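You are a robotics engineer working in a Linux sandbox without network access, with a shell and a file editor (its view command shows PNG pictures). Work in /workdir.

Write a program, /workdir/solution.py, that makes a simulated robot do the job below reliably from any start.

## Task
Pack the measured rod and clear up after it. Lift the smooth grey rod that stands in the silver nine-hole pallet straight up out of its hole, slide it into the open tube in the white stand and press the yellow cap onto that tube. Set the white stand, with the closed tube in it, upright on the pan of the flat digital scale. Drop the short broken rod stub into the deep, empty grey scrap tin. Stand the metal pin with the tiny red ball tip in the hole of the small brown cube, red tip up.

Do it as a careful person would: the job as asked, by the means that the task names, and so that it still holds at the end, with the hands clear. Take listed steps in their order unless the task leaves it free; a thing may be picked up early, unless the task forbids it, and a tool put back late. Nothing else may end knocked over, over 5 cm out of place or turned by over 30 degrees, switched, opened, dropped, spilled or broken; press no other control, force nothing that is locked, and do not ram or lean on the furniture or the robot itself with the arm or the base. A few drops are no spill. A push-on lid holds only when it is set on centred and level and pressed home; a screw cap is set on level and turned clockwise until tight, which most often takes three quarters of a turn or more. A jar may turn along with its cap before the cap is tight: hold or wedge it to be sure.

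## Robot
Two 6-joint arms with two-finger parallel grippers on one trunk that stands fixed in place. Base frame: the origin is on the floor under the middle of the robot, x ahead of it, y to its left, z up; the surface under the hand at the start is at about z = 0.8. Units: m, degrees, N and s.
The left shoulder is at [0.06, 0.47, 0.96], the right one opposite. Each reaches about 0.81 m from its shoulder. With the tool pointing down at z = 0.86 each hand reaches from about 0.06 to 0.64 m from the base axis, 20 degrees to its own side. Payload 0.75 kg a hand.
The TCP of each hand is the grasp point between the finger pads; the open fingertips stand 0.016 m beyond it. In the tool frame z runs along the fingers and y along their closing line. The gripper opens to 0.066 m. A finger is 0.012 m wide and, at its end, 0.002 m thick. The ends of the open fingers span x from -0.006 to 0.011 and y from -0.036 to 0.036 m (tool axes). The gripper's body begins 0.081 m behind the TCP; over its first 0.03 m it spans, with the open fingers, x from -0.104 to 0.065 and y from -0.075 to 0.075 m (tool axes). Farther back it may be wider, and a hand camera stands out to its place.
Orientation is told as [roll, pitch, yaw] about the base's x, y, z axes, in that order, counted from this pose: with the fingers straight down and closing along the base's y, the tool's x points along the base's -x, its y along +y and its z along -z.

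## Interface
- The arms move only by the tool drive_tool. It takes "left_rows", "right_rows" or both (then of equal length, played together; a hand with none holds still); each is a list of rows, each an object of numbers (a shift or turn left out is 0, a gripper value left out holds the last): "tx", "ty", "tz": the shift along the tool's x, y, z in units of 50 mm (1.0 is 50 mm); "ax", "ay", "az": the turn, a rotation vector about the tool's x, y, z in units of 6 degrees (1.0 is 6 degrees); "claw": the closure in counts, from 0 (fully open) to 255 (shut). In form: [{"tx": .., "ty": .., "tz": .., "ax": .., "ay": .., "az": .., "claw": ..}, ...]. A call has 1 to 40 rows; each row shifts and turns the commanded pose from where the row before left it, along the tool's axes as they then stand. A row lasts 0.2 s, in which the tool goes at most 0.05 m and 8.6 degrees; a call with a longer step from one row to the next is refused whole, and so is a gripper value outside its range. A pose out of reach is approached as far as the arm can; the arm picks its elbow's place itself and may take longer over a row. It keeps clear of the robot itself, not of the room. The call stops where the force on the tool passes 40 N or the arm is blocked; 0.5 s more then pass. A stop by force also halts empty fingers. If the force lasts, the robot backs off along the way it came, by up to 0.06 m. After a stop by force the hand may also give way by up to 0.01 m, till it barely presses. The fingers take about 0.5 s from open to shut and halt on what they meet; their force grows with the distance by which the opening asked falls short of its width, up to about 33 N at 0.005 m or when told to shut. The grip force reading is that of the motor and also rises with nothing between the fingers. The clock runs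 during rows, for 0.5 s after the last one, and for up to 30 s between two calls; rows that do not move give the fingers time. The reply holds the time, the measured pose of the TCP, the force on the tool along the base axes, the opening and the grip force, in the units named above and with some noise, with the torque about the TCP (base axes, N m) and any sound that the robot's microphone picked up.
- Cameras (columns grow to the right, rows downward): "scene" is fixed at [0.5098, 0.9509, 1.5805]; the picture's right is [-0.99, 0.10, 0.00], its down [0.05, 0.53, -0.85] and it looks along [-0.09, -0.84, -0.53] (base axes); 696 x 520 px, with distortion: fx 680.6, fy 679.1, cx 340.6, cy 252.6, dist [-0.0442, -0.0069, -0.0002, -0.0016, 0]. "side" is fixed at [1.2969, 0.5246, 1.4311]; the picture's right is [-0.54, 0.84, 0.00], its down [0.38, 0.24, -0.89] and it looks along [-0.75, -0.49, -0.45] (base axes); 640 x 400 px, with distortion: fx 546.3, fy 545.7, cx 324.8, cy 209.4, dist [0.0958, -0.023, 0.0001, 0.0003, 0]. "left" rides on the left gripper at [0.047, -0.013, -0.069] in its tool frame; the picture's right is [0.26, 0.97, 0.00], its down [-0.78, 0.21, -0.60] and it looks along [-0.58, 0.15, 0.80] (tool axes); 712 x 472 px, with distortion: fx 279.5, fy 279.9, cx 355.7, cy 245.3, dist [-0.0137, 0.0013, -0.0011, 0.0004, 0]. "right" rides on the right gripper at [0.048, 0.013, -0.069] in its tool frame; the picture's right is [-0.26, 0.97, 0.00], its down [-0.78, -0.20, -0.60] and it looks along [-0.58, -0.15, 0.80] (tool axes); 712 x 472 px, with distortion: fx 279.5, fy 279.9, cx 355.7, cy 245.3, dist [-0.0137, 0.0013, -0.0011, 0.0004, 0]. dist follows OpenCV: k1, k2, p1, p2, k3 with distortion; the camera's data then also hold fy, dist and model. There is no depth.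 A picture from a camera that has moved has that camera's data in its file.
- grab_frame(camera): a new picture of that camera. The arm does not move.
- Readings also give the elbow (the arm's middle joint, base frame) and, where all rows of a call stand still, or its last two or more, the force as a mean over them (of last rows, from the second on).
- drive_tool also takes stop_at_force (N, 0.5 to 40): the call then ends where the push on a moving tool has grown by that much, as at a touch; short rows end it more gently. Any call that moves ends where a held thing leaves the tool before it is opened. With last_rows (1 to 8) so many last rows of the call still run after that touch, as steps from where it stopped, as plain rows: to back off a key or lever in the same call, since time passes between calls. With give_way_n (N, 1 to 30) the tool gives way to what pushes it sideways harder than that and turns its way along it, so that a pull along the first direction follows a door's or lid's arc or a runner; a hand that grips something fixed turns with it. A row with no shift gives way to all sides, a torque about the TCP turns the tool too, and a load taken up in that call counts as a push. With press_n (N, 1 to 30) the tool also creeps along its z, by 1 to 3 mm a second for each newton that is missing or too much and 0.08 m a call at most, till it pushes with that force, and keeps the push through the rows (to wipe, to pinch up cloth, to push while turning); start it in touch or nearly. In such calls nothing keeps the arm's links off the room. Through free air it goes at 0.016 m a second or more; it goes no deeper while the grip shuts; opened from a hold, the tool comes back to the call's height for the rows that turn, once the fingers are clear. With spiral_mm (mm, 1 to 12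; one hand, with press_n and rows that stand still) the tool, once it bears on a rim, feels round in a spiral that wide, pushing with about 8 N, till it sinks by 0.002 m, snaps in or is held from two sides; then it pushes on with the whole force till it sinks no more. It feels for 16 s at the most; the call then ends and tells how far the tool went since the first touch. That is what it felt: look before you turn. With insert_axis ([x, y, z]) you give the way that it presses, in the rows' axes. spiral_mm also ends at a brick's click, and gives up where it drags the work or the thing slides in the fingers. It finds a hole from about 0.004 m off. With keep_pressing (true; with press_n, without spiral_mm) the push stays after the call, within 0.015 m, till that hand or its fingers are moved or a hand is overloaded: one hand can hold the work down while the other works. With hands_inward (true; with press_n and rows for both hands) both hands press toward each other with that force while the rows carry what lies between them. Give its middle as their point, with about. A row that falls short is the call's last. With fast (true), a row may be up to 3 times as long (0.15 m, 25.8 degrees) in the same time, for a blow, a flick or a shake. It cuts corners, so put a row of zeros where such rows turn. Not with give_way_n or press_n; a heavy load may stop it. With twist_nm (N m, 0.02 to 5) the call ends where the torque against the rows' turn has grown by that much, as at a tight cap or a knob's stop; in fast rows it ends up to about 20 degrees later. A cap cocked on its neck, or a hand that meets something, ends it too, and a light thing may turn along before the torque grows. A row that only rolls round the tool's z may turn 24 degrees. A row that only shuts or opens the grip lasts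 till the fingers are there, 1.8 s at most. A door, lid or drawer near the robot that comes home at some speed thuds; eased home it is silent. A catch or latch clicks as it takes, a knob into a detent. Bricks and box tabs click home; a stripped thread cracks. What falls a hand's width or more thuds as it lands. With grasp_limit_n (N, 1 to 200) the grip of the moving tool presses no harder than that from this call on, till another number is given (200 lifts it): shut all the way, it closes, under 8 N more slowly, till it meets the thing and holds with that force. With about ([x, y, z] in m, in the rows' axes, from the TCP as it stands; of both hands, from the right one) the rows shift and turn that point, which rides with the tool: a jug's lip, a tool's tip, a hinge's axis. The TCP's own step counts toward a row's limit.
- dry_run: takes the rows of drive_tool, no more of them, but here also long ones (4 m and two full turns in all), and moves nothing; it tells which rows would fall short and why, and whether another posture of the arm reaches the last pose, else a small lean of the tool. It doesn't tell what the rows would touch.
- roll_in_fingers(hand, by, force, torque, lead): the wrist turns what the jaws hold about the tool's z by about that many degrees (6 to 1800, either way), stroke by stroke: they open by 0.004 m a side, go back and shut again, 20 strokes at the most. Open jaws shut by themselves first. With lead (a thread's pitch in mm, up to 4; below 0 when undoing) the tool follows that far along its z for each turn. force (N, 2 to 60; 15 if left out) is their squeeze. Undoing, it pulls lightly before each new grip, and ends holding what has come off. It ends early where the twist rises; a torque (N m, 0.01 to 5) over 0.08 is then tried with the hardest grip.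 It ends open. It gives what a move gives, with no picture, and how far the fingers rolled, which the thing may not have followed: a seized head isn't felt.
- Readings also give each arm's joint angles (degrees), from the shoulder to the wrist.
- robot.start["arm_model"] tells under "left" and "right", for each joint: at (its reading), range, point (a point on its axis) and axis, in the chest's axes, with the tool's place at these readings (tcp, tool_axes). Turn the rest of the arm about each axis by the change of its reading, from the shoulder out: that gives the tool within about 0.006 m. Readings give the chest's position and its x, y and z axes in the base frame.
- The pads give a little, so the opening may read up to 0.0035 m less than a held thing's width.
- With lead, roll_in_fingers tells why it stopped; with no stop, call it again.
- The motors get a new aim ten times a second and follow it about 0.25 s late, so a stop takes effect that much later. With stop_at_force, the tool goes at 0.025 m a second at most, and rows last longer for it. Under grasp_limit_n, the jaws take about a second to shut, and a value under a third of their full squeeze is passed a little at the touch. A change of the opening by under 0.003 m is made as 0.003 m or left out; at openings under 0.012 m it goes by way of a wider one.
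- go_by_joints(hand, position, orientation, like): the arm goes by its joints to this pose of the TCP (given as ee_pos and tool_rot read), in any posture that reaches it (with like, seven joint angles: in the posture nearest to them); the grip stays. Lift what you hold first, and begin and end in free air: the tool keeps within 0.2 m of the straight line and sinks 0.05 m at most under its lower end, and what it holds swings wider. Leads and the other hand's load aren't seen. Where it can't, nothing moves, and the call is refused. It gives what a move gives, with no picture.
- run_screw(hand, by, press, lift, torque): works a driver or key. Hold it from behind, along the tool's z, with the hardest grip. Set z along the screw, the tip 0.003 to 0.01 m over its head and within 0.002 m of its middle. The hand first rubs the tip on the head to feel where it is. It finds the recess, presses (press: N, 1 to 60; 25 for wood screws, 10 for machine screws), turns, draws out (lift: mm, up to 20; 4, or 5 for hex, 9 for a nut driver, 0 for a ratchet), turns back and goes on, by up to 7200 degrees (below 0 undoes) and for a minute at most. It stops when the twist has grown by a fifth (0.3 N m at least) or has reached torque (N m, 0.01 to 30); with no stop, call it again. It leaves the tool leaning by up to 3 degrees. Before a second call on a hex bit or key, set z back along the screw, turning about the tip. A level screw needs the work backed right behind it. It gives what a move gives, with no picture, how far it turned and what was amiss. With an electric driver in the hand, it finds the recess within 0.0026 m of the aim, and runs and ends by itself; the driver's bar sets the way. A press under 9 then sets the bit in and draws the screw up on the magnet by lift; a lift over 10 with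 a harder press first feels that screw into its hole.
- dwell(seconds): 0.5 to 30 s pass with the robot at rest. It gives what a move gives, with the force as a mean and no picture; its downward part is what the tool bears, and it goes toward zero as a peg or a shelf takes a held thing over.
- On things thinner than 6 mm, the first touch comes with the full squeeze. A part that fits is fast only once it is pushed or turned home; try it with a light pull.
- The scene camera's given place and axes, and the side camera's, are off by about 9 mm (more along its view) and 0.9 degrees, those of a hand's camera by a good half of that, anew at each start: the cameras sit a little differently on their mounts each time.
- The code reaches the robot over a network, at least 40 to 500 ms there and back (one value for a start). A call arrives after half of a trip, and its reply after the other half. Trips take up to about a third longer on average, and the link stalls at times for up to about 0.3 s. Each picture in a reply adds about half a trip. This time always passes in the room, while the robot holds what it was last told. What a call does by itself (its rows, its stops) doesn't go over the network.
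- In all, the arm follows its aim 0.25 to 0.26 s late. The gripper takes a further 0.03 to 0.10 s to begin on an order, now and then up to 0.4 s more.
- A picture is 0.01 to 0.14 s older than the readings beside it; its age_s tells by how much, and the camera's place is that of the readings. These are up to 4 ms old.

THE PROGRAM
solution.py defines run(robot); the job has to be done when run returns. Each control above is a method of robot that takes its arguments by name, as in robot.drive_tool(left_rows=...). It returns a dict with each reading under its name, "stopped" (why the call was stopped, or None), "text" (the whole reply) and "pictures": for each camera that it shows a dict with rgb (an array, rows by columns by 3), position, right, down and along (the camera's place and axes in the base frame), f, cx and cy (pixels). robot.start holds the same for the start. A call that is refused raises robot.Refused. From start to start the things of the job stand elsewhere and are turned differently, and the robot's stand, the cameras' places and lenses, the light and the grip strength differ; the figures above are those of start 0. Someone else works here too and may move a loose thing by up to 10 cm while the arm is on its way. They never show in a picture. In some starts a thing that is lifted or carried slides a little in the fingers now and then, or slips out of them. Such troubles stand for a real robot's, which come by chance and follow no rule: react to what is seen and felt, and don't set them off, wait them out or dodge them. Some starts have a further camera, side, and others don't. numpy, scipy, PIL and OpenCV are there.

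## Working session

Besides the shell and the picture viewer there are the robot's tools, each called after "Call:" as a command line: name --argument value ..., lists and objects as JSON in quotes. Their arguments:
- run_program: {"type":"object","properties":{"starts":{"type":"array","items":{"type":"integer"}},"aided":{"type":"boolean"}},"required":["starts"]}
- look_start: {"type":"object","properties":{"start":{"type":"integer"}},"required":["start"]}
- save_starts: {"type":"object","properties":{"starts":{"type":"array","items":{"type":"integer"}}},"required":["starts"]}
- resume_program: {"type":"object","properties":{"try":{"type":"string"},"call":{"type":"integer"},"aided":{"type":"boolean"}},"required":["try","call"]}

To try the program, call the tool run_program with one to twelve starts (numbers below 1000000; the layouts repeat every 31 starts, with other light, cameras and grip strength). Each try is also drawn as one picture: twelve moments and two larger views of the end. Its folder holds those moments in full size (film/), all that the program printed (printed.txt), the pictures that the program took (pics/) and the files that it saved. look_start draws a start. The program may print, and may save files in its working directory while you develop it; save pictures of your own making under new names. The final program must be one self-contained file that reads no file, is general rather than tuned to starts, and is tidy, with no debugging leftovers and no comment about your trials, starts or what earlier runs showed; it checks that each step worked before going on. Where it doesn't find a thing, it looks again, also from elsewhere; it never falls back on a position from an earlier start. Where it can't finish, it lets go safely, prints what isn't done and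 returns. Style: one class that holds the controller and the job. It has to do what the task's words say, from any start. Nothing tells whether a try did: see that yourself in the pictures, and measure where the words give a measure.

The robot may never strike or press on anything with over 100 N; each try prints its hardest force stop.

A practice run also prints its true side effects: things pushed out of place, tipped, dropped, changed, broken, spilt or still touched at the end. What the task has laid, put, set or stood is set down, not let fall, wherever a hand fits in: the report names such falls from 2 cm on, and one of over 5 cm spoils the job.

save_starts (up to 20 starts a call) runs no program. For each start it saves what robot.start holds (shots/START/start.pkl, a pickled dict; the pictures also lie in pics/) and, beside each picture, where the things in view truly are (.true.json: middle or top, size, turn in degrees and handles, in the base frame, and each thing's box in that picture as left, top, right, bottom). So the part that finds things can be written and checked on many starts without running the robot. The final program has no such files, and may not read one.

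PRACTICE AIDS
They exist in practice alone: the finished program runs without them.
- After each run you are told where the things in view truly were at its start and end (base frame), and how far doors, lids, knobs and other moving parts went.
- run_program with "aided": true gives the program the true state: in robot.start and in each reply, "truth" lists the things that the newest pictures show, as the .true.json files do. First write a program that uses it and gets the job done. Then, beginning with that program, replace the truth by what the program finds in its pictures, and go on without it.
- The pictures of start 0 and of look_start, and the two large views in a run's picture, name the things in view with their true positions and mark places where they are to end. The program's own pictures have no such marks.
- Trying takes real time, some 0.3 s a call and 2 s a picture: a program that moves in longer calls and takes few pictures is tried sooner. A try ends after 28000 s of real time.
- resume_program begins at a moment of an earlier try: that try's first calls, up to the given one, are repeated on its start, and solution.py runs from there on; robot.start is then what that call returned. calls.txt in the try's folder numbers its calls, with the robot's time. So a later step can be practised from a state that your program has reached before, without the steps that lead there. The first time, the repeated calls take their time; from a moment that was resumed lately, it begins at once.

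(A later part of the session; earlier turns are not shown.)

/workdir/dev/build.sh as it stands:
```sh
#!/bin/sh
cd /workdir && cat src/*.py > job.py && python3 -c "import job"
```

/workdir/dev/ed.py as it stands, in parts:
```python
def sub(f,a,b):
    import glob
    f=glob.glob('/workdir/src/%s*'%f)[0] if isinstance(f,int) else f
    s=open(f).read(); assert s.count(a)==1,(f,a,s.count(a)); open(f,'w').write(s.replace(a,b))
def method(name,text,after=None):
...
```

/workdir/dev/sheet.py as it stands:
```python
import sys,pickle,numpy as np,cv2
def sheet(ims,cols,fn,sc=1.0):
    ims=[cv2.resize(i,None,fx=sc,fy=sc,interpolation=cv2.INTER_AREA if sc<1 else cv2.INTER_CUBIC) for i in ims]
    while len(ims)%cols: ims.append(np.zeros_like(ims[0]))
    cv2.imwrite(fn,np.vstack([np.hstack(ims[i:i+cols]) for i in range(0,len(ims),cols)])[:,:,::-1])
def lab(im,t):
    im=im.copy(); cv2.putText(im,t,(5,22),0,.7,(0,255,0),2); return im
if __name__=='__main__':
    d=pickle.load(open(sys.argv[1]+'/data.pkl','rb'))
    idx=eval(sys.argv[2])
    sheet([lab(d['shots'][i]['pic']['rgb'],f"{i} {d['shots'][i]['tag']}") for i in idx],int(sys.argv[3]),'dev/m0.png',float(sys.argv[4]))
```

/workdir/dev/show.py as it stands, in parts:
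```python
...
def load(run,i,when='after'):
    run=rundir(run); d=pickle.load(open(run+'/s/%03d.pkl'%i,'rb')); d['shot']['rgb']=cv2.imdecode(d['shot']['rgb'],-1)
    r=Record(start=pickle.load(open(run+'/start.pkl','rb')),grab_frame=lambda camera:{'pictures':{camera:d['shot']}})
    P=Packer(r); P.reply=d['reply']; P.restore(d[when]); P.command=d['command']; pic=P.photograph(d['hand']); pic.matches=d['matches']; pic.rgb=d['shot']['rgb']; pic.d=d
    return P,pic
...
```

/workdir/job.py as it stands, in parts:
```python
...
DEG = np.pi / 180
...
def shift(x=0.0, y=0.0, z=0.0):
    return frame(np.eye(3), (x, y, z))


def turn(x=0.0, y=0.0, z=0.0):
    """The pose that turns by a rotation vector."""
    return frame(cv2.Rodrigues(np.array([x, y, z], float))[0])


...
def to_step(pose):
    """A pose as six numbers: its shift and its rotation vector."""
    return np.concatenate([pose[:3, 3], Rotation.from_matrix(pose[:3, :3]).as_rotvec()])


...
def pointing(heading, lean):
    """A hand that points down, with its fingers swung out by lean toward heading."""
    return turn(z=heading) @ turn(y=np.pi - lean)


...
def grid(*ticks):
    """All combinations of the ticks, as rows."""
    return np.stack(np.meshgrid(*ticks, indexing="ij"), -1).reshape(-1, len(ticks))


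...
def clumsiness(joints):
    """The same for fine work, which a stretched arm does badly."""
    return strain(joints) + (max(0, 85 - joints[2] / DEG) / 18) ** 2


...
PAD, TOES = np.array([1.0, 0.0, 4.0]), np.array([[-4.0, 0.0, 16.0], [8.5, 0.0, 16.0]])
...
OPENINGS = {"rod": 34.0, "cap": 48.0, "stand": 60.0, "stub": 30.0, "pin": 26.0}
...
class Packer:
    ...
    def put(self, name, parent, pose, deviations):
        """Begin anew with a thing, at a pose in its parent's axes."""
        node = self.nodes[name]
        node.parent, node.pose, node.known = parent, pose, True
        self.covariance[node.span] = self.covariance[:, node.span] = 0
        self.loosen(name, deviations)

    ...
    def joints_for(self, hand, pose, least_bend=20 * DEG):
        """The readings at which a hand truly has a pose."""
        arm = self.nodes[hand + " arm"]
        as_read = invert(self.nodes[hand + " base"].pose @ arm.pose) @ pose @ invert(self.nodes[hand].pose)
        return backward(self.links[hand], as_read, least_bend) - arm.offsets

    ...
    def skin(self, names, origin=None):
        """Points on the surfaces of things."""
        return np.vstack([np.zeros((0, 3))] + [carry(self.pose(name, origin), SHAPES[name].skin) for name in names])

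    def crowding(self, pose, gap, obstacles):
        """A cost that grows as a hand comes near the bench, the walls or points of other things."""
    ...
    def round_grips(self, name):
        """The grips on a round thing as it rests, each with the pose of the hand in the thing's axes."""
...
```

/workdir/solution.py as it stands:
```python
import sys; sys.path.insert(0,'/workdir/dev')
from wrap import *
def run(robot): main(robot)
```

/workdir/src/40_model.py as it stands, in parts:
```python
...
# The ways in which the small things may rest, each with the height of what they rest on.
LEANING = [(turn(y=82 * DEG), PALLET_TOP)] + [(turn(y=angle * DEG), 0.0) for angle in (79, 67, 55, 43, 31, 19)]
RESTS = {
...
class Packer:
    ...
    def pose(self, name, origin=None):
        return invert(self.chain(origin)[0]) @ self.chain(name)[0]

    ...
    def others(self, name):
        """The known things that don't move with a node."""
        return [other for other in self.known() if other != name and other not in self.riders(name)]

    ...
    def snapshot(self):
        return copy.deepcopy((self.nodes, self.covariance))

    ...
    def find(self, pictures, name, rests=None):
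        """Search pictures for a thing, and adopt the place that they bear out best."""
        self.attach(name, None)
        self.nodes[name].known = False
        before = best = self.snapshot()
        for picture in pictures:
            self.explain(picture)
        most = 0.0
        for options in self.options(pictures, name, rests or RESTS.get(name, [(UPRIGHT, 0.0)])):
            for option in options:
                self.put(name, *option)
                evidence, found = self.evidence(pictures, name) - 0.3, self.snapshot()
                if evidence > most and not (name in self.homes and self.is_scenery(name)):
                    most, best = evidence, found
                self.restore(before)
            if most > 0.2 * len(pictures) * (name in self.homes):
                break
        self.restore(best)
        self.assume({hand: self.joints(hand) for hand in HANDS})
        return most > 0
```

```bash
cd /workdir && cat dev/wrap.py && cat dev/fnd.py dev/sv.py dev/t8.py dev/ed.py dev/show.py && cat dev/lg dev/trials dev/py dev/fk
```

```text
"dev wrapper: logs calls and saves snapshots"
import sys,time,pickle,os,traceback,shutil
sys.path[:0]=['/workdir','/workdir/dev']
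from ov import *
np.set_printoptions(precision=1,suppress=True,linewidth=220)
F=lambda v:'['+' '.join('%.1f'%x for x in v)+']'
U6=np.array([1,1,1,DEG,DEG,DEG])
class Dev(Packer):
    def __init__(s,robot):
        s.f=open('log.txt','w'); s.n=0; s.np=0; s.depth=0; s.calls=[]; os.makedirs('s',exist_ok=True); shutil.copy('/workdir/job.py','job_used.py')
        class Proxy:
            start=robot.start; Refused=robot.Refused
            def __getattr__(p,k):
                def f(**a):
                    r=getattr(robot,k)(**a); s.n+=1
                    if k=='grab_frame': s.shot=r
                    else:
                        s.calls.append((s.n,k,a,r))
                        if r.get('stopped'): s.say('STOPPED',r['stopped'],loud=True)
                        for key in r:
                            if not key.startswith(('left','right','chest','stop')) and key not in('t','stopped','text','pictures','truth'): s.say('NOTE',key,r[key],loud=True)
                    return r
                return f
        super().__init__(Proxy())
        pickle.dump({k:v for k,v in robot.start.items()},open('start.pkl','wb'))
    def say(s,*a,loud=False):
        print('%3d'%s.n+' '*s.depth,*a,file=s.f,flush=True)
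    def drive(s,hand,aims,gap=None,**o):
        ok=super().drive(hand,aims,gap,**o); P=s.pose(hand); x=''
        if getattr(s,'goal',None) and s.goal[0]==hand: x='miss '+F(Packer.miss(s,*s.goal)@turn(z=s.joints(hand)[0])[:3,:3])+' rot '+F(to_step(invert(P)@s.goal[1])[3:]/DEG)
        s.say('.',hand[0],len(aims),F(P[:3,3]),'lag',F((s.command[hand]-read_pose(s.reply,hand))[:3,3]),'gap %.1f'%s.gap(hand),'Fz %.0f'%s.reply[hand+'_force'][2],x,o or '')
        return ok
    def photograph(s,hand):
        p=super().photograph(hand); s.np+=1; p.no=s.np; s.pic=p; shot=s.shot['pictures'][hand]
        s.rec=dict(shot={**shot,'rgb':cv2.imencode('.png',shot['rgb'])[1]},hand=hand,reply=s.reply,before=s.snapshot(),truth=s.shot.get('truth'),call=s.n,command=dict(s.command))
        s.dump(); return p
    def dump(s):
        s.rec['after']=s.snapshot(); s.rec['matches']={n:f.match for n,f in getattr(s.pic,'fits',{}).items()}
        pickle.dump(s.rec,open('s/%03d.pkl'%s.np,'wb'))
    def look(s,hand,*a,**k):
        p=super().look(hand,*a,**k); s.dump()
        s.say('PIC',p.no,hand[0],' '.join('%s %.2f%s'%(n,f.match,'!%.0f'%f.surprise if f.surprise>12 else '') for n,f in p.fits.items()),' '.join('| %s in hand %s ax %s'%(n,F(s.nodes[n].pose[:3,3]),F([np.arctan2(-s.nodes[n].pose[0,2],-s.nodes[n].pose[2,2])/DEG,s.nodes[n].pose[1,2]/DEG])) for n in s.riders(hand)[:1]))
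        return p
    def state(s):
        s.say('STATE',' '.join('%s%s'%(n,F(centre(s,n))) for n in s.known()))
def traced(name):
    def f(s,*a,**k):
        s.say('>',name,*[x for x in a if isinstance(x,(str,int,float))]); s.depth+=1; old=getattr(s,'goal',None); t=time.process_time()
        if name in('steer','slide'): i=2 if name=='steer' else 4; s.goal=(a[0],a[1],a[i] if len(a)>i else k.get('point',PAD))
        try: r=getattr(Packer,name)(s,*a,**k)
        finally: s.depth-=1; s.goal=old
        if name=='confirm': s.say('< confirm',bool(r))
        elif isinstance(r,(bool,np.bool_,float,str)) or r is None and name not in('calibrate','park'): s.say('<',name,'%.1f'%r if isinstance(r,float) else r,'cpu %.1f'%(time.process_time()-t) if time.process_time()-t>1.5 else '')
        if name in('pick','enter') or name=='release' and a[1]=='stand': s.say('JOINTS',name,a[name!='pick'],np.round(s.joints(r if name=='pick' else a[0])/DEG).astype(int))
        if name=='plan': s.say('JOINTS plan',a[0],r.hand and r.hand[0],'%.1f'%r.cost,*(['h%s g%d rel%.0f roll%.0f'%(getattr(r.grip,'height',''),r.grip.gap,np.arctan2(-r.grip.pose[2,0],-r.grip.pose[2,2])/DEG,(s.pose(a[0])@r.grip.pose)[2,1]/DEG)] if r.hand else []),'%.0fs'%(time.process_time()-t))
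        if s.depth==0: s.state()
        return r
    return f
QUIET='explain appearance is_scenery evidence grips label lookers look_from sweep watch apt_grips apt_plan resting_goals take withdraw relax seat middle shows aiming insert free_places check approach lineage others top unsettle track overlaps relief done need attempt put_down expect aim_at foot rise marks_in_sight best_goal round_grips round_goals attach centre_in_hand drive follow line glide nudge miss joints gap joints_for add_node chain relative pose known riders put loosen assume correct snapshot restore blockers observe photograph look bench_map support guesses options skin crowding viewpoints novelty travel park work go look_at'.split()
for name,v in list(vars(Packer).items()):
    if callable(v) and name[0]!='_' and name not in QUIET and name not in vars(Dev) and not isinstance(v,staticmethod): setattr(Dev,name,traced(name))
def main(robot,body=lambda P:P.work()):
    P=Dev(robot); job.print=lambda m:P.say('SETBACK',m[9:]) if m.startswith('Setback') else print(m[:20])
    try: body(P)
    except Exception: traceback.print_exc(file=P.f); print(traceback.format_exc()[-80:])
    finally:
        P.say('END t',P.reply['t'],'cpu %.0f'%time.process_time()); pickle.dump(dict(calls=P.calls,final=P.snapshot()),open('calls.pkl','wb'))
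def resume(robot,run,pic,body):
    "go on from the state after picture pic of an earlier run (resume_program at that picture's call)"
    a,b=run.split('_'); run='/workdir/runs/%03d_start%s'%(int(a),b); d=pickle.load(open(run+'/s/%03d.pkl'%pic,'rb'))
    class R:
        start=pickle.load(open(run+'/start.pkl','rb'))
        def __getattr__(s,k): return getattr(robot,k)
    def go(P):
        P.reply,P.command=d['reply'],dict(d['command']); P.restore(d['after']); import show; show.with_album(P,'%s_%s'%(a,b)); body(P)
    main(R(),go)
def dropping(names,seed=0):
    "let go of each of the things once, early in its first travel"
    names=list(names); rng=np.random.default_rng(seed)
    def follow(s,hand,path,gap=None,afresh=False):
        held=s.riders(hand)[:1]
        if afresh and held and held[0] in names:
            names.remove(held[0]); k=1+int(rng.uniform(.05,.6)*len(path)); Packer.follow(s,hand,path[:k],gap,afresh)
            s.say('DROP',held[0],F(centre(s,held[0]))); s.drive(hand,[],SHAPES[held[0]].width+3.5); s.drive(hand,[shift(z=25*(held[0]=='stand'))@s.command[hand]]); s.drive(hand,[],0); path=path[k:] or path[-1:]
        return Packer.follow(s,hand,path,gap,afresh)
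    Dev.follow=follow
def start_number(robot):
    K=pickle.load(open('/workdir/dev/keys.pkl','rb')); return int(np.argmin(length(K-robot.start['pictures']['scene']['position'])))
"offline find: fnd.py name run:pics ..."
from show import *
import time
def test(name,spec,verbose=True):
    run,idx=spec.split(':'); idx=list(eval('['+idx+']')) if '(' not in idx else list(eval(idx))
    pics=[load(run,i)[1] for i in idx]; P=load(run,idx[-1])[0]; with_album(P,run)
    tr={}
    for p in pics: tr.update(true_centres(p.d['truth']))
    t=time.time(); O=P.observe; log=[]
    def obs(p,n):
        f=O(p,n); any(p is q for q in pics) and log.append((p,f,centre(P,n),tilt(P.pose(n)))); return f
    P.observe=obs
    ok=P.find(pics,name)
    print(spec,ok,centre(P,name).round() if ok else '', 'tilt %.0f'%(tilt(P.pose(name))/DEG),'true',tr.get(name,np.zeros(3)).round(),'%.1fs'%(time.time()-t))
    if verbose:
        rows=[]
        for k in range(0,len(log),len(pics)):
            L=log[k:k+len(pics)]; ev=sum(f.shown*(f.match-.5) for _,f,_,_ in L if f)
            rows.append((ev,'   ev %.2f %s t%.0f '%(ev,L[-1][2].round(),L[-1][3]/DEG)+' '.join('%.2f/%.1f'%(f.match,f.shown) if f else '-' for _,f,_,_ in L)))
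        for e,r in sorted(rows,reverse=True)[:3]: print(r)
    return P,pics
if __name__=='__main__':
    for spec in sys.argv[2:]: test(sys.argv[1],spec)
"offline survey finds: sv.py runglob ; prints evidence per thing"
from show import *
import time
for d in sorted(glob.glob('/workdir/runs/%s*'%sys.argv[1])):
    run='%d_%s'%(int(d.split('/')[-1][:3]),d.split('start')[1])
    pics=[load(run,i)[1] for i in range(1,12)]; P=load(run,11)[0]; tr={}
    for p in pics: tr.update(true_centres(p.d['truth']))
    E=P.evidence; log={}; O=P.observe; row=[]
    def obs(p,n):
        f=O(p,n); row.append('%.2f'%f.match if f else '-'); return f
    def ev(p,n):
        row.clear(); e=E(p,n); log.setdefault(n,[]).append((e,' '.join(row))); return e
    P.evidence=ev; P.observe=obs; out=[]
    for n in SHAPES:
        if n not in P.known():
            ok=P.find(pics,n); L=sorted(log[n])[::-1]
            out.append('%s %.1f/%.1f%s'%(n,L[0][0],L[1][0] if len(L)>1 else 0,'' if ok and n in tr and length(centre(P,n)-tr[n])<22 else '!!'))
    print(run,*out,sep=' | '); print('    ',*[n+' '+max(log[n][:9 if n=='rod' else 4])[1] for n in('rod','pin')])
from show import *
name,spec=sys.argv[1:3]; run,idx=spec.split(':'); idx=list(eval(idx))
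pics=[load(run,i)[1] for i in idx]; P=load(run,idx[-1])[0]; tr={}
for p in pics: tr.update(true_centres(p.d['truth']))
g=tr[name]+centre(P,'pallet')-tr['pallet']; print(g.round(), P.middle(name).round()); P.nodes[name].known=False
[P.explain(p) for p in pics]; B=job.best_places
def bp(*a):
    global last; last=B(*a); return last
job.best_places=bp; b=P.snapshot()
for rest,floor in eval(sys.argv[3]):
    G=P.guesses(pics,name,rest,floor); xy=WORK_AREA[0]+1.5*last[:,1:3]; d=length(xy-g[:2])
    print('tilt %.0f top scores'%(tilt(rest)/DEG),last[:6,0].round(2),xy[:4].round().tolist())
    for k in np.nonzero(d<25)[0][:3]:
        P.put(name,None,shift(*xy[k])@turn(z=last[k,3])@resting(name,rest,floor),spread(4,4,4,4)); F=[P.observe(p,name) for p in pics]
        print('   rank',k,'%.2f'%last[k,0],xy[k],'yaw %.0f'%(last[k,3]/DEG),'ev %.2f'%sum(f.shown*(f.match-.5) for f in F if f),*['%.2f/%.1f'%(f.match,f.shown) if f else '-' for f in F],centre(P,name).round()); P.restore(b)
def sub(f,a,b):
    import glob
    f=glob.glob('/workdir/src/%s*'%f)[0] if isinstance(f,int) else f
    s=open(f).read(); assert s.count(a)==1,(f,a,s.count(a)); open(f,'w').write(s.replace(a,b))
def method(name,text,after=None):
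    "replace (or add after another) a def in src"
    import glob,re
    for f in sorted(glob.glob('/workdir/src/*.py')):
        s=open(f).read(); m=re.search(r'^( *)def %s\(.*?\n(?=\n+(?:\1|)[^ \n]|\n*\Z)'%(after or name),s,re.S|re.M)
        if m:
            text=text.strip('\n')+'\n' if text else ''
            gap='\n' if m.group(1) else '\n\n'
            new=s[:m.end()]+gap+text+s[m.end():] if after else s[:m.start()]+text+s[m.end()+(0 if text else len(gap)):]
            open(f,'w').write(new); return
    raise KeyError(after or name)
"show.py run 'pic list' cols scale [crop x0,y0,x1,y1] [raw]"
from ov import *
import pickle,glob
from sheet import sheet,lab
def rundir(r):
    a,b=r.split('_'); return '/workdir/runs/%03d_start%s'%(int(a),b)
def load(run,i,when='after'):
    run=rundir(run); d=pickle.load(open(run+'/s/%03d.pkl'%i,'rb')); d['shot']['rgb']=cv2.imdecode(d['shot']['rgb'],-1)
    r=Record(start=pickle.load(open(run+'/start.pkl','rb')),grab_frame=lambda camera:{'pictures':{camera:d['shot']}})
    P=Packer(r); P.reply=d['reply']; P.restore(d[when]); P.command=d['command']; pic=P.photograph(d['hand']); pic.matches=d['matches']; pic.rgb=d['shot']['rgb']; pic.d=d
    return P,pic
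if __name__=='__main__':
    import os; os.system('rm -f /workdir/dev/m0.png')
    ims=[]; z=float(sys.argv[3]); crop=eval(sys.argv[4]) if len(sys.argv)>4 else None
    for spec in sys.argv[1].split():
        run,idx=spec.split(':'); idx=eval(idx)
        for i in ([idx] if isinstance(idx,int) else idx):
            P,pic=load(run,i); im=overlay(P,pic,pic.rgb,z,[] if len(sys.argv)>5 else None)
            if crop: im=im[int(crop[1]*z):int(crop[3]*z),int(crop[0]*z):int(crop[2]*z)]
            ims.append(lab(im,'%s:%d'%(run,i)))
    sheet(ims,int(sys.argv[2]),'/workdir/dev/m0.png')
def with_album(P,run):
    n=0
    for l in open(rundir(run)+'/log.txt'):
        if '> pack_rod' in l: break
        if ' PIC ' in l: n=int(l.split()[2])
    P.album=[load(run,i)[1] for i in range(1,n+1)]; Q=load(run,n)[0]; P.homes={k:Q.middle(k) for k in Q.known()}
#!/bin/bash
# lg 10_22 from to [grep -v pattern]
d=$(printf "/workdir/runs/%03d_start%s" ${1%_*} ${1#*_})
awk -v a=$2 -v b=$3 '$1>=a && $1<=b' $d/log.txt | grep -v "STATE\|< rise\|< steer\|None${4:+\\|$4}" | sed 's/^ *//; s/  */ /g' | cut -c1-${W:-200}
#!/bin/bash
for d in /workdir/runs/$1_*; do echo -n "${d##*_}: "; grep "TRIAL\|SETBACK" $d/log.txt | awk '{ if($2=="TRIAL"){ if($3!=l) printf " %s@%s:",$3,$1; l=$3; printf ($4=="True"?"+":"-")} else {m=""; for(i=3;i<=NF;i++) m=m" "$i; if(m!=pm) printf " [%s%s]",$1,m; pm=m} } END{print ""}'; done
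#!/bin/bash
cd /workdir/dev; OMP_NUM_THREADS=1 PYTHONPATH=/workdir/dev:$PYTHONPATH exec python3 "$@"
#!/bin/bash
cd /workdir/dev; export OMP_NUM_THREADS=1
for n in "$@"; do python3 fake.py $n | tail -3; echo -n "$n: "; grep "JOINTS\|END" /tmp/fake/log.txt | grep -v "relax" | uniq -f2 | tr -s ' ' | awk '{printf "%s ", substr($0, index($0,$3))} END{print ""}' | sed "s/[(',)]//g" | sed "s,enter [a-z]* ,,g; s,pick [a-z]* ,,g" | cut -c1-800; done
```

```bash
cd /workdir/dev && cat > /tmp/e16.py <<'EOF'
from ed import *
sub(40,"for angle in (79, 67, 55, 43, 31, 19)]","for angle in (79, 68, 59, 52, 46, 40, 35, 29, 21)]")
sub(40,"""            for option in options:
                self.put(name, *option)
                evidence, found = self.evidence(pictures, name) - 0.3, self.snapshot()
""","""            for parent, pose, deviations in options:
                self.put(name, parent, pose, deviations)
                # A guess that is free to tip finds edges more easily, and needs more of them.
                evidence, found = self.evidence(pictures, name) - 0.3 - 3 * deviations[3], self.snapshot()
""")
EOF
./py /tmp/e16.py && sh build.sh; (./py fnd.py rod "19_16:range(22,26)" "23_29:range(22,26)" > /tmp/o1.txt &  ./py sv.py 024 > /tmp/o2.txt; wait); cat /tmp/o1.txt /tmp/o2.txt
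```

```text
19_16:range(22,26) True [ 562. -400.   43.] tilt 36 true [ 563. -389.   43.] 25.8s
   ev 0.66 [ 759. -173.   18.] t84 0.72/1.0 - 0.78/0.7 0.74/1.0
   ev 0.64 [ 562. -400.   43.] t36 0.76/0.9 0.92/0.6 0.60/0.8 0.56/1.0
   ev 0.59 [ 756. -170.   21.] t79 0.76/1.0 - 0.69/0.8 0.68/1.0
23_29:range(22,26) True [ 425. -270.   76.] tilt 83 true [ 424. -278.   74.] 26.0s
   ev 0.68 [ 716. -141.    5.] t90 0.92/0.6 - 0.73/0.7 0.86/0.8
   ev 0.62 [ 716. -159.    5.] t90 0.93/0.8 - 0.65/0.5 0.86/0.6
   ev 0.59 [ 705. -169.   19.] t81 0.84/0.8 - 0.70/0.4 0.86/0.6
24_40 | scale 2.1/-0.7 | stand 2.4/-0.6 | cube 2.1/-0.2 | tin 1.6/-0.8 | cap 2.6/-0.5 | tube 2.8/0.0 | rod 1.5/-1.5 | pin 2.0/-0.3 | stub 2.1/-0.1
     rod - 0.89 0.68 0.87 - - 0.87 0.86 0.89 - - pin 0.78 0.55 0.81 0.77 0.80 0.81 0.80 0.73 - - -
24_41 | scale 2.6/-0.5 | stand 1.9/-0.7 | cube 1.9/0.2 | tin 1.8/-0.9 | cap 2.1/-0.7 | tube 1.7/0.0 | rod 1.6/-1.5 | pin 2.3/2.2 | stub 2.6/-0.5
     rod 0.84 0.69 0.75 0.67 0.74 0.94 0.90 - 0.91 - - pin 0.87 0.88 0.88 0.79 0.85 0.82 0.84 - - - -
24_42 | scale 2.8/-0.8 | stand 2.8/-0.4 | cube 2.1/-0.6 | tin 1.5/1.5 | cap 2.4/-0.8 | tube 2.6/0.0 | rod 1.7/-1.5 | pin 2.3/2.2 | stub 2.8/-0.1
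     rod - 0.75 0.85 0.90 0.80 - 0.83 0.88 0.88 - - pin 0.87 0.82 0.76 0.91 0.75 0.89 0.77 0.72 - - -
24_43 | scale 2.9/-0.7 | stand 2.0/-0.4 | cube 1.4/-0.0 | tin 2.0/-0.4 | cap 2.6/-0.2 | tube 1.3/0.0 | rod 1.4/-1.8 | pin 2.0/-0.7 | stub 2.3/2.3
     rod 0.83 0.69 0.59 0.67 - 0.88 0.89 - 0.90 - - pin 0.73 0.80 0.79 0.79 0.72 0.70 0.94 - - - -
24_44 | scale 2.5/-0.8 | stand 2.3/-0.3 | cube 1.2/-0.5 | tin 1.2/-0.7 | cap 1.5/-0.8 | tube 1.5/0.0 | rod 1.3/-1.5 | pin 1.1/0.0 | stub 1.6/-0.5
     rod 0.70 0.68 0.86 0.66 0.81 0.78 0.88 - - - - pin 0.46 0.56 0.73 0.80 0.89 0.71 - - - - -
24_45 | scale 3.0/-0.5 | stand 2.0/-0.5 | cube 1.6/0.1 | tin 1.9/-0.8 | cap 2.4/-0.7 | tube 1.3/0.0 | rod 1.3/-1.7 | pin 2.2/-0.7 | stub 3.2/-0.3
     rod 0.88 0.58 0.75 0.74 - 0.88 0.87 - 0.77 - - pin 0.85 0.75 0.85 0.79 0.87 0.82 0.79 - - - -
24_46 | scale 2.7/-0.6 | stand 2.4/-0.6 | cube 1.6/-0.8 | tin 1.6/-0.8 | cap 1.9/-0.7 | tube 2.1/0.0 | rod 1.2/-1.3 | pin 1.9/1.9 | stub 2.0/2.0
     rod 0.88 0.80 0.77 - 0.84 - 0.88 - - - - pin 0.78 0.89 0.84 0.79 - 0.85 0.77 - - - -
24_47 | scale 3.0/-0.9 | stand 2.1/-0.3 | cube 1.4/-0.4 | tin 1.9/-1.0 | cap 2.6/-0.6 | tube 1.5/0.0 | rod 1.3/-1.5 | pin 1.7/-0.8 | stub 2.7/2.6
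     rod 0.85 0.76 0.68 0.75 - 0.93 0.83 - - - - pin 0.72 0.78 0.79 0.67 0.78 0.64 0.79 - - - -
24_48 | scale 2.7/-0.6 | stand 2.5/-0.5 | cube 1.1/0.1 | tin 2.0/-1.3 | cap 2.4/-0.5 | tube 1.2/0.0 | rod 1.4/-1.2 | pin 2.1/-0.2 | stub 2.6/2.6
     rod 0.87 0.50 0.78 0.70 0.88 0.82 0.88 - - - - pin 0.79 0.83 0.91 0.70 0.81 0.82 0.84 - - - -
24_49 | scale 2.7/-0.6 | stand 2.1/-0.6 | cube 1.9/-1.0 | tin 1.7/-0.7 | cap 2.3/-0.8 | tube 1.5/0.0 | rod 0.9/-1.6 | pin 1.9/-0.7 | stub 2.1/-0.3
     rod 0.81 0.59 0.74 - - - 0.74 - 0.88 - - pin 0.82 0.77 0.80 0.75 0.70 0.81 0.82 - - - -
```

```bash
cd /workdir/dev && grep -n "SETBACK" ../runs/024_start45/log.txt | head -5; W=220 ./lg 24_45 150 200 "^ *[0-9]* *\. " | head -50; ls ../runs/024_start45; cat ov.py fake.py
```

```text
278:163 SETBACK the stand slipped out of the fingers.
319:187 SETBACK no hand can take the stand.
342:192 SETBACK no hand can take the stand.
365:197 SETBACK no hand can take the stand.
388:202 SETBACK no hand can take the stand.
151 < slide 1.3 
152 PIC 37 r cap 0.60 tube 0.90 stand 0.96 
152 > slide right 3
155 < slide -1.9 
157 PIC 38 r stand 0.91 tube 0.91 | stand in hand [1.8 0.3 33.4] ax [34.4 -0.4]
157 > slide right 7
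161 < slide 1.3 
161 < pick right 
161 JOINTS pick stand [ 38 32 96 -44 31 71]
162 STOPPED stopped in row 6 (right hand): the held thing left the tool; the commanded pose is now the measured one
163 SETBACK the stand slipped out of the fingers.
163 > weigh_stand
163 > search stand
166 PIC 39 r scale 0.81!12 stub 0.94 
169 PIC 40 r pallet 0.89 scale 0.75 cube 0.97 tin 0.45 pin 0.68 stub 1.00 
172 PIC 41 r pallet 0.94 scale 0.81 cube 0.93 pin 0.76 
176 PIC 42 l scale 0.98 tin 0.96 stub 0.95 
176 > find stand
176 < find True 
180 PIC 43 r scale 0.99!13 cap 0.82!14 stub 0.95 stand 0.84 
182 PIC 44 r pallet 0.91 scale 0.98!17 cap 0.97!12 pin 0.77 stand 0.71 
182 > relocate scale
182 > confirm scale
184 PIC 45 r stand 0.99 tube 0.91 scale 0.88 
184 < confirm True
184 > scale_in_view
185 < scale_in_view True 
185 > plan stand
185 > relocate stand
185 > confirm stand
187 PIC 47 r scale 0.98 cap 0.96 stub 0.95 stand 0.88 
187 < confirm True
187 > plan stand
187 > plan stand
187 > pick stand 8
187 SETBACK no hand can take the stand.
187 > weigh_stand
187 > relocate scale
187 > confirm scale
189 PIC 48 r stand 0.99 tube 0.91 scale 0.89 
189 < confirm True
189 > scale_in_view
190 < scale_in_view True 
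190 > plan stand
190 > relocate stand
190 > confirm stand
192 PIC 50 r scale 0.98 cap 0.93 stub 0.97 stand 0.89 
192 < confirm True
192 > plan stand
192 > plan stand
calls.pkl
calls.txt
film
film.png
job_used.py
log.txt
pics
printed.txt
s
solution.py
start.pkl
import sys; sys.path[:0]=['/workdir','/workdir/dev']
import job; from job import *
def overlay(P,pic,rgb,z=1,names=None):
    im=cv2.resize(rgb,None,fx=z,fy=z,interpolation=cv2.INTER_CUBIC if z>1 else cv2.INTER_AREA) if z!=1 else rgb.copy()
    for n in (P.known() if names is None else names):
        v=P.pose(n,pic.camera); m=outline(P.appearance(n,P.pose(n)),v,4/pic.focal[0]); X=carry(v,m[:,:3])
        if not len(X): continue
        k=in_sight(pic,X,P.blockers(pic,n,invert(P.pose(pic.camera)))); q=getattr(pic,'matches',{}).get(n)
        col=(0,128,255) if q is None else (0,255,0) if q>=MATCH else (255,0,0)
        for u in (project(pic,X[k])+.5)*z-.5: cv2.circle(im,tuple(np.round(u).astype(int)),0 if z<2 else 1,col,-1)
    return im
NAMES=dict(pallet='aluminium rod pallet',stand='tube stand',tube='packing tube',cube='master pin stand',cap='tube cap',scale='flat digital scale',rod='carbide rod blank',stub='broken rod stub',tin='carbide scrap tin',pin='ruby tipped master pin')
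MID=dict(pallet=33,stand=20,tube=50,cube=20,cap=14,scale=9,rod=50,stub=15,tin=38,pin=44)
def true_centres(tr):
    t={a['name']:a for a in tr or []}
    return {n:1000*np.array(t[k]['centre'])-BENCH_TOP-[5*(n=='pallet'),0,0] for n,k in NAMES.items() if k in t}
def centre(P,n): return carry(P.pose(n),[0,0,MID[n]])
"smoke test with an ideal arm; the model comes from saved truth and every look succeeds: fake.py start"
import sys,os,pickle,json,glob; sys.path[:0]=['/workdir','/workdir/dev']
os.makedirs('/tmp/fake',exist_ok=True); os.chdir('/tmp/fake')
import wrap; from wrap import *
def truth(n):
    T=[]
    for f in glob.glob('/workdir/shots/%d/**/*.true.json'%n,recursive=True):
        j=json.load(open(f)); T+=j if isinstance(j,list) else j['things']
    return T
def fill(P,n):
    R.P=P
    c=true_centres(truth(n)); s=spread(.2,.2,.1,.1); t=c.get('tube',c.get('stand'))
    for k,o in dict(pallet=(-73,-168),scale=(20,150),stand=(0,0),cube=(-180,-50),cap=(-130,20),tin=(-150,250),stub=(-120,90)).items(): P.put(k,None,shift(*(c[k][:2] if k in c else t[:2]+o)),s)
    P.put('tube','stand',np.eye(4),s); P.put('rod','pallet',shift(42,42,44),s); P.put('pin',None,shift(t[0]-95,t[1]-131-44,69)@turn(x=-np.pi/2),s)
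class R:
    Refused=KeyError
    def __init__(s,n):
        s.start=pickle.load(open('/workdir/shots/%d/start.pkl'%n,'rb')); s.p={h:read_pose(s.start,h) for h in HANDS}; s.r={k:v for k,v in s.start.items() if k not in('pictures','arm_model')}
        s.L={h:read_links(s.start,h) for h in HANDS}; s.q={h:backward(s.L[h],s.p[h])+SAG for h in HANDS}
    def drive_tool(s,**k):
        for h in HANDS:
            for r in k.get(h+'_rows',[]):
                s.p[h]=s.p[h]@from_step(np.array([r.get(a,0) for a in('tx','ty','tz','ax','ay','az')])*np.repeat([50,6*DEG],3))
                c=backward(s.L[h],s.p[h])+SAG; old=s.q[h]; s.q[h]=np.clip(s.q[h],c-STICK,c+STICK)
                P=R.P
                if P.nodes['stand'].parent==h:
                    foot=(forward(s.L[h],s.q[h])[0]@P.nodes['stand'].pose)[:3,3]
                    if foot[2]<min(P.support(foot)%40-.7,(forward(s.L[h],old)[0]@P.nodes['stand'].pose)[2,3]): s.q[h]=old
                if 'claw' in r: s.r[h+'_finger_gap']=.066*(1-r['claw']/255)
            p=forward(s.L[h],s.q[h])[0]
            s.r={**s.r,h+'_ee_pos':(p[:3,3]+BENCH_TOP)/1e3,h+'_tool_rot':Rotation.from_matrix((p@turn(y=np.pi))[:3,:3]).as_euler('xyz',degrees=True)}
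        return s.r
if __name__=='__main__':
    n=int(sys.argv[1]); Dev.survey=lambda s:(fill(s,n),exec(os.environ.get('PUT',''),globals(),dict(s=s)))
    Dev.look=lambda s,hand,*a,**k:Record(eye=s.pose(hand+' camera')[:3,3],seen=set(s.known()),missed=set(),fits={k:Record(match=1,shown=1,surprise=0) for k in s.known()})
    def gap(s,hand):
        g=1000*s.reply[hand+'_finger_gap']
        for m in OPENINGS:
            if m in s.known() and outside(SHAPES[m].solids[0].planes,carry(s.pose(hand,m),[PAD,[2,0,13]])).min()<1: g=max(g,SHAPES[m].width-1)
        return g
    Dev.gap=gap
    Dev.find=lambda s,p,name,r=0:s.put('stub',None,s.pose('tin')@shift(z=4),spread(.2,.2,.1,.1)) or True
    def look(s,hand,*a,L=Dev.look):
        if s.nodes['cap'].parent=='tube': s.nodes['cap'].pose=shift(z=87); s.snapped=True
        if s.nodes['stand'].parent is None and s.support(s.top('stand'))==18: s.nodes['stand'].pose[2,3]=18
        return L(s,hand)
    Dev.look=look
    Dev.scale_in_view=lambda s:True; Dev.orient_cap=lambda s:s.confirm("cap",UP) and None
    def drive(s,hand,aims,gap=None,D=Dev.drive,**o):
        if s.nodes['stand'].parent==hand and aims:
            t=max(tilt(a@s.nodes['stand'].pose) for a in aims)/DEG
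            if t>3: s.say('JOINTS tilt %.1f'%t)
        return D(s,hand,aims,gap,**o)
    Dev.drive=drive
    exec(os.environ.get('PRE','')); main(R(n))
```

```bash
cd /workdir/dev && ./py show.py "24_45:43,45,47,38" 2 1 && cat > /tmp/t20.py <<'EOF'
from show import *
P,pic=load('24_45',47)
print(to_step(P.pose('stand','scale'))/[1,1,1,DEG,DEG,DEG])
obst=P.skin(P.others('stand')); S=P.pose('stand')
for z in (26,33,38):
  for gap in (60,52):
    out=[]
    for end in (0,np.pi):
        for lean in (35,45,55):
            g=turn(z=end) @ shift(-15, 0, z) @ pointing(0, lean * DEG) @ shift(*-PAD)
            out.append('%.1f/%.1f/%.1f'%(P.crowding(S@g,gap,obst),clumsiness(P.joints_for('right',S@g)),clumsiness(P.joints_for('left',S@g))))
    print(z,gap,*out)
EOF
./py /tmp/t20.py
```

```text
[-1.34458669e+01 -1.04994584e+02  4.97624349e-02 -4.41093794e-01
  7.08137045e-02  1.75037497e-02]
26 60 inf/1.1/inf inf/2.3/inf inf/4.2/inf inf/inf/inf inf/inf/inf inf/inf/inf
26 52 inf/1.1/inf inf/2.3/inf inf/4.2/inf inf/inf/inf inf/inf/inf inf/inf/inf
33 60 inf/1.1/inf inf/2.2/inf 5.3/4.0/inf inf/inf/inf inf/inf/inf inf/inf/inf
33 52 inf/1.1/inf inf/2.2/inf 5.3/4.0/inf inf/inf/inf inf/inf/inf inf/inf/inf
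38 60 2.3/1.0/inf 2.0/2.2/inf 3.2/3.9/inf 2.3/inf/inf 2.3/inf/inf 4.2/inf/inf
38 52 2.2/1.0/inf 2.0/2.2/inf 3.2/3.9/inf 2.3/inf/inf 2.3/inf/inf 4.1/inf/inf
```

View /workdir/dev/m0.png

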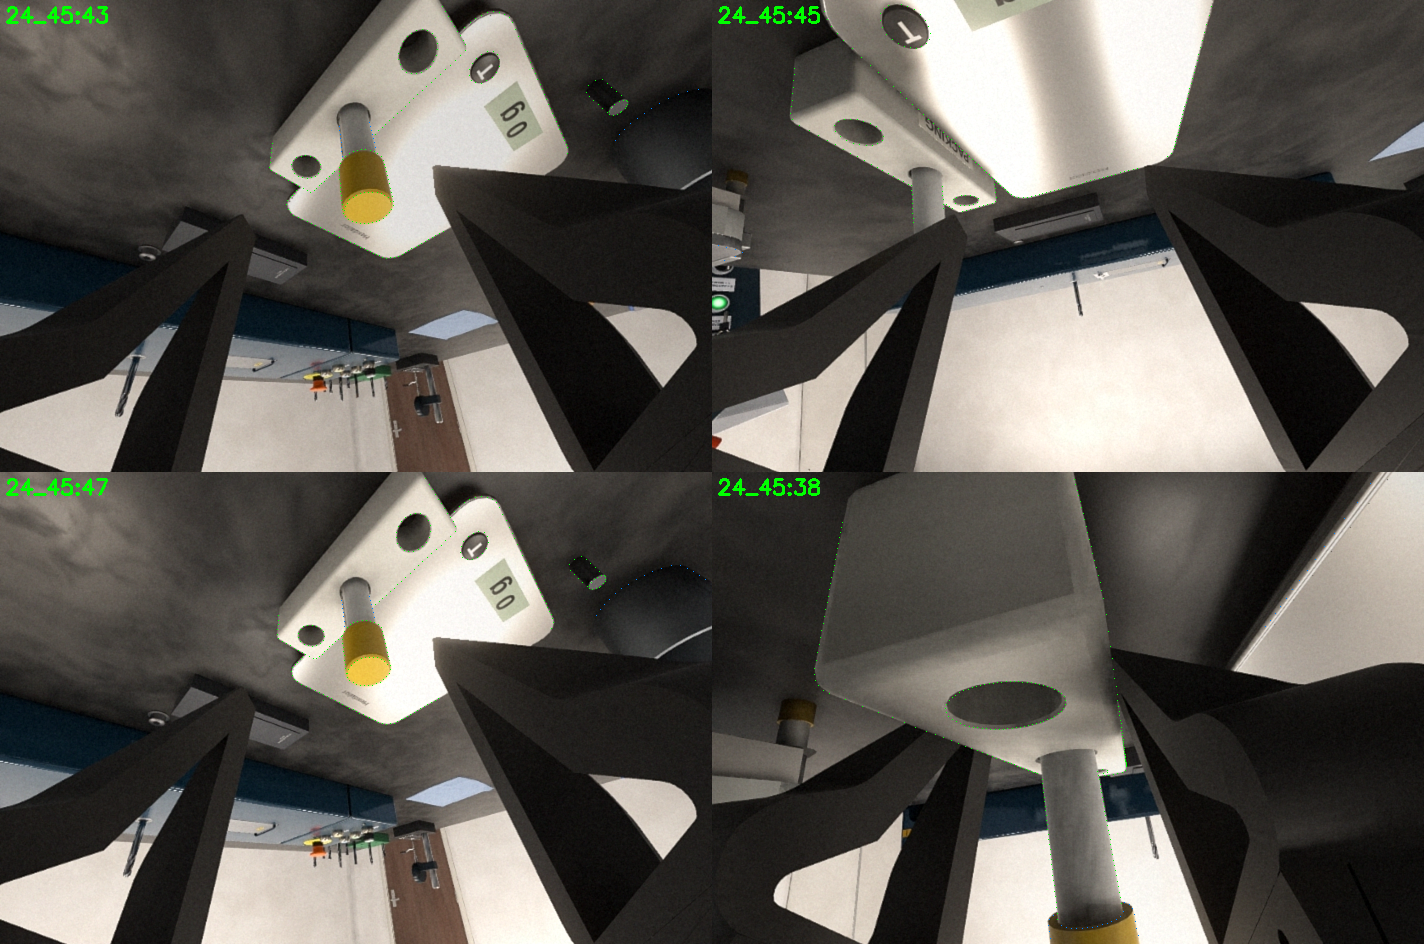

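```bash
cd /workdir/dev && W=160 ./lg 24_45 161 164; cat slips.py; ./py slips.py 2>&1 | tail -20
```

```text
161 . r 2 [522.0 -198.6 37.4] lag [7.2 3.3 28.6] gap 39.8 Fz -13 miss [2.1 -0.6 1.3] rot [-0.2 -1.2 0.1] 
161 < slide 1.3 
161 < pick right 
161 JOINTS pick stand [ 38 32 96 -44 31 71]
162 STOPPED stopped in row 6 (right hand): the held thing left the tool; the commanded pose is now the measured one
163 . r 0 [539.9 -150.0 74.2] lag [0.5 0.8 1.0] gap 60.4 Fz 0 
163 SETBACK the stand slipped out of the fingers.
163 > weigh_stand
163 > search stand
from show import *
for d in sorted(glob.glob('/workdir/runs/0*')):
    try: C=pickle.load(open(d+'/calls.pkl','rb'))['calls']
    except Exception: continue
    for i,(n,k,x,r) in enumerate(C):
        if r.get('stopped') and 'left the tool' in r['stopped']:
            h='right' if 'right_rows' in x else 'left'
            j=max(j for j in range(i+1) if any(w.get('claw')==255 for w in C[j][2].get(h+'_rows',[])))
            p0=1000*np.array(C[j][3][h+'_ee_pos']); row=int(r['stopped'].split('row ')[1].split()[0]) if 'row' in r['stopped'] else 0
            P=read_pose(C[i-1][3],h); L=[]
            for w in x[h+'_rows'][:row]:
                P=P@from_step(np.array([w.get(a,0) for a in('tx','ty','tz','ax','ay','az')])*np.repeat([50,6*DEG],3)); L.append((P[:3,3]+BENCH_TOP-p0).round().astype(int).tolist())
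            print(d.split('/')[-1],n,'gap0 %.0f'%(1000*C[j][3][h+'_finger_gap']),'grip',C[j][3][h+'_grip_force'],'dt %.1f'%(r['t']-C[j][3]['t']),'row',row,'/',len(x[h+'_rows']),'before',(1000*np.array(C[i-1][3][h+'_ee_pos'])-p0).round(),'at',(1000*np.array(r[h+'_ee_pos'])-p0).round(),L[-4:],r.get('heard'))
010_start13 53 gap0 9 grip 32.9 dt 6.9 row 5 / 5 before [-0. -1. 20.] at [-0.  0. 32.] [[0, 0, 25], [0, 0, 28], [0, 0, 30], [0, 0, 30]] None
016_start22 357 gap0 9 grip 23.6 dt 5.1 row 8 / 40 before [0. 1. 8.] at [  0.   5. 134.] [[2, 5, 129], [4, 5, 118], [0, 8, 134], [-3, 10, 138]] thud
017_start11 363 gap0 40 grip 22.0 dt 6.3 row 6 / 22 before [-1. -0.  9.] at [ 2.  9. 62.] [[-4, 0, 45], [-4, 0, 45], [-4, 4, 24], [-3, 11, 24]] None
017_start22 477 gap0 40 grip 24.2 dt 5.5 row 5 / 25 before [-0.  0. 10.] at [ 0.  6. 56.] [[-1, 3, 53], [-1, 3, 53], [0, 3, 34], [1, 9, 33]] None
019_start10 311 gap0 40 grip 27.8 dt 9.1 row 5 / 15 before [-1. -0.  9.] at [ 7. 10. 50.] [[-2, -1, 36], [-2, -1, 36], [0, 11, 15], [4, 24, 14]] None
019_start10 347 gap0 40 grip 27.3 dt 9.1 row 5 / 15 before [-1.  0.  8.] at [ 2.  9. 49.] [[-3, -5, 42], [-3, -5, 42], [-2, 6, 21], [3, 19, 20]] None
019_start16 59 gap0 9 grip 32.9 dt 10.7 row 5 / 13 before [ 1.  0. 27.] at [ 7. 15. 70.] [[1, 0, 72], [1, 0, 72], [11, 22, 54], [18, 43, 53]] None
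023_start21 545 gap0 9 grip 26.9 dt 6.2 row 6 / 36 before [ 0. -0.  9.] at [ -2.   1. 116.] [[-2, 2, 76], [-2, 2, 98], [-2, 2, 119], [-2, 2, 119]] None
023_start23 325 gap0 40 grip 34.1 dt 10.5 row 9 / 15 before [-0.  0. 10.] at [31. 95. 55.] [[17, 65, 16], [19, 77, 16], [21, 88, 15], [22, 100, 15]] None
024_start40 247 gap0 11 grip 19.2 dt 6.2 row 7 / 23 before [-1.  0.  5.] at [  0.   5. 105.] [[-1, 0, 101], [-1, 0, 101], [-1, 7, 98], [0, 12, 98]] None
024_start45 162 gap0 40 grip 33.3 dt 9.4 row 6 / 14 before [-1. -2.  9.] at [18. 46. 47.] [[-4, -2, 37], [1, 18, 16], [8, 41, 15], [13, 63, 14]] None
```

```bash
cd /workdir/dev && cat > /tmp/t21.py <<'EOF'
from show import *
for d in sorted(glob.glob('/workdir/runs/0*')):
    try: C=pickle.load(open(d+'/calls.pkl','rb'))['calls']
    except Exception: continue
    for i,(n,k,x,r) in enumerate(C):
        if r.get('stopped') and 'left the tool' in r['stopped']:
            h='right' if 'right_rows' in x else 'left'
            print(d[-12:],n,C[i-1][3][h+'_finger_gap'],r[h+'_finger_gap'],r[h+'_grip_force'],r[h+'_force'],r['t']-C[i-1][3]['t'])
EOF
./py /tmp/t21.py
```

```text
/010_start13 53 0.009 0.0 25.6 [-5.7, 0.0, -1.8] 1.9000000000000057
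/016_start22 357 0.0086 0.0 18.0 [-4.0, -5.4, -2.2] 2.6999999999999886
/017_start11 363 0.0398 0.0 13.4 [7.7, 7.9, 1.9] 2.1000000000000227
/017_start22 477 0.04 0.0167 24.0 [8.0, 8.7, 0.4] 1.7999999999999545
/019_start10 311 0.04 0.0166 28.6 [13.7, 13.0, 0.5] 2.099999999999909
/019_start10 347 0.04 0.0 19.9 [12.2, 10.7, -5.1] 2.0
/019_start16 59 0.009 0.0 25.8 [17.9, 5.7, 3.0] 1.8999999999999773
/023_start21 545 0.0087 0.0 21.2 [1.2, 1.8, 1.0] 2.5
/023_start23 325 0.0398 0.0168 32.8 [-0.3, 0.0, -0.7] 3.1000000000000227
/024_start40 247 0.0108 0.0 15.4 [-9.5, 10.1, -4.5] 2.3999999999999773
/024_start45 162 0.0398 0.0176 33.2 [6.6, 5.4, 2.8] 2.400000000000034
```

```bash
cd /workdir/dev && cat > /tmp/e17.py <<'EOF'
from ed import *
method('grips','''
    def grips(self, name):
        """The grips on a thing. The stand is taken by its long sides, a little behind the tube."""
        if name != "stand":
            return self.round_grips(name)
        return [Record(pose=turn(z=end) @ shift(-back, 0, height) @ pointing(0, lean * DEG) @ shift(*-PAD),
                       gap=OPENINGS[name], cost=((lean - 35) / 20) ** 2 + ((back - 12) / 10) ** 2 + (height - 26) / 4)
                for end, lean, back, height in grid((0, np.pi), range(35, 60, 5), (15, 22, 30), (26, 37))]
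''')
EOF
./py /tmp/e17.py && sh build.sh && sed -i 's/for z in (26,33,38)/for z in (35,36,37)/' /tmp/t20.py && ./py /tmp/t20.py && ./fk 7 && cd /workdir && cp solution.py /tmp/wrapper.py && cp job.py solution.py
```

```text
[-1.34458669e+01 -1.04994584e+02  4.97624349e-02 -4.41093794e-01
  7.08137045e-02  1.75037497e-02]
35 60 3.9/1.1/inf 3.3/2.2/inf 4.3/3.9/inf 3.9/inf/inf 3.8/inf/inf 5.8/inf/inf
35 52 3.8/1.1/inf 3.3/2.2/inf 4.3/3.9/inf 3.8/inf/inf 3.8/inf/inf 5.8/inf/inf
36 60 3.2/1.0/inf 2.8/2.2/inf 3.9/3.9/inf 3.2/inf/inf 3.2/inf/inf 5.2/inf/inf
36 52 3.2/1.0/inf 2.8/2.2/inf 3.9/3.9/inf 3.2/inf/inf 3.2/inf/inf 5.2/inf/inf
37 60 2.7/1.0/inf 2.4/2.2/inf 3.5/3.9/inf 2.7/inf/inf 2.7/inf/inf 4.6/inf/inf
37 52 2.7/1.0/inf 2.4/2.2/inf 3.5/3.9/inf 2.7/inf/inf 2.7/inf/inf 4.6/inf/inf
7: plan rod r 5.2 h84 g34 rel40 roll0 1s [ 34 23 86 -33 41 54] [ 33 39 56 11 46 -17] plan cap r 7.5 h18 g48 rel35 roll0 0s [ 55 45 72 -40 57 91] [36 45 56 -5 45 8] plan stand r 21.1 h g60 rel50 roll0 1s [ 46 47 71 -60 40 87] release stand [41 46 54 5 30 -7] plan stub l 9.3 h18 g30 rel50 roll0 1s [-55 55 61 49 26 -63] plan pin r 12.7 h44 g26 rel65 roll0 0s [ 37 48 51 -20 96 -52] [ 64 47 75 -59 92 126] t 0.0 cpu 5 
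```

```bash
cd /workdir && sed -i 's/(15, 22, 30), (26, 37))/(15, 22, 30), (26, 36))/' src/60_job.py && sh dev/build.sh && cp job.py solution.py && cp /tmp/wrapper.py dev/wrapper_solution.py
```

```text
(no output)
```

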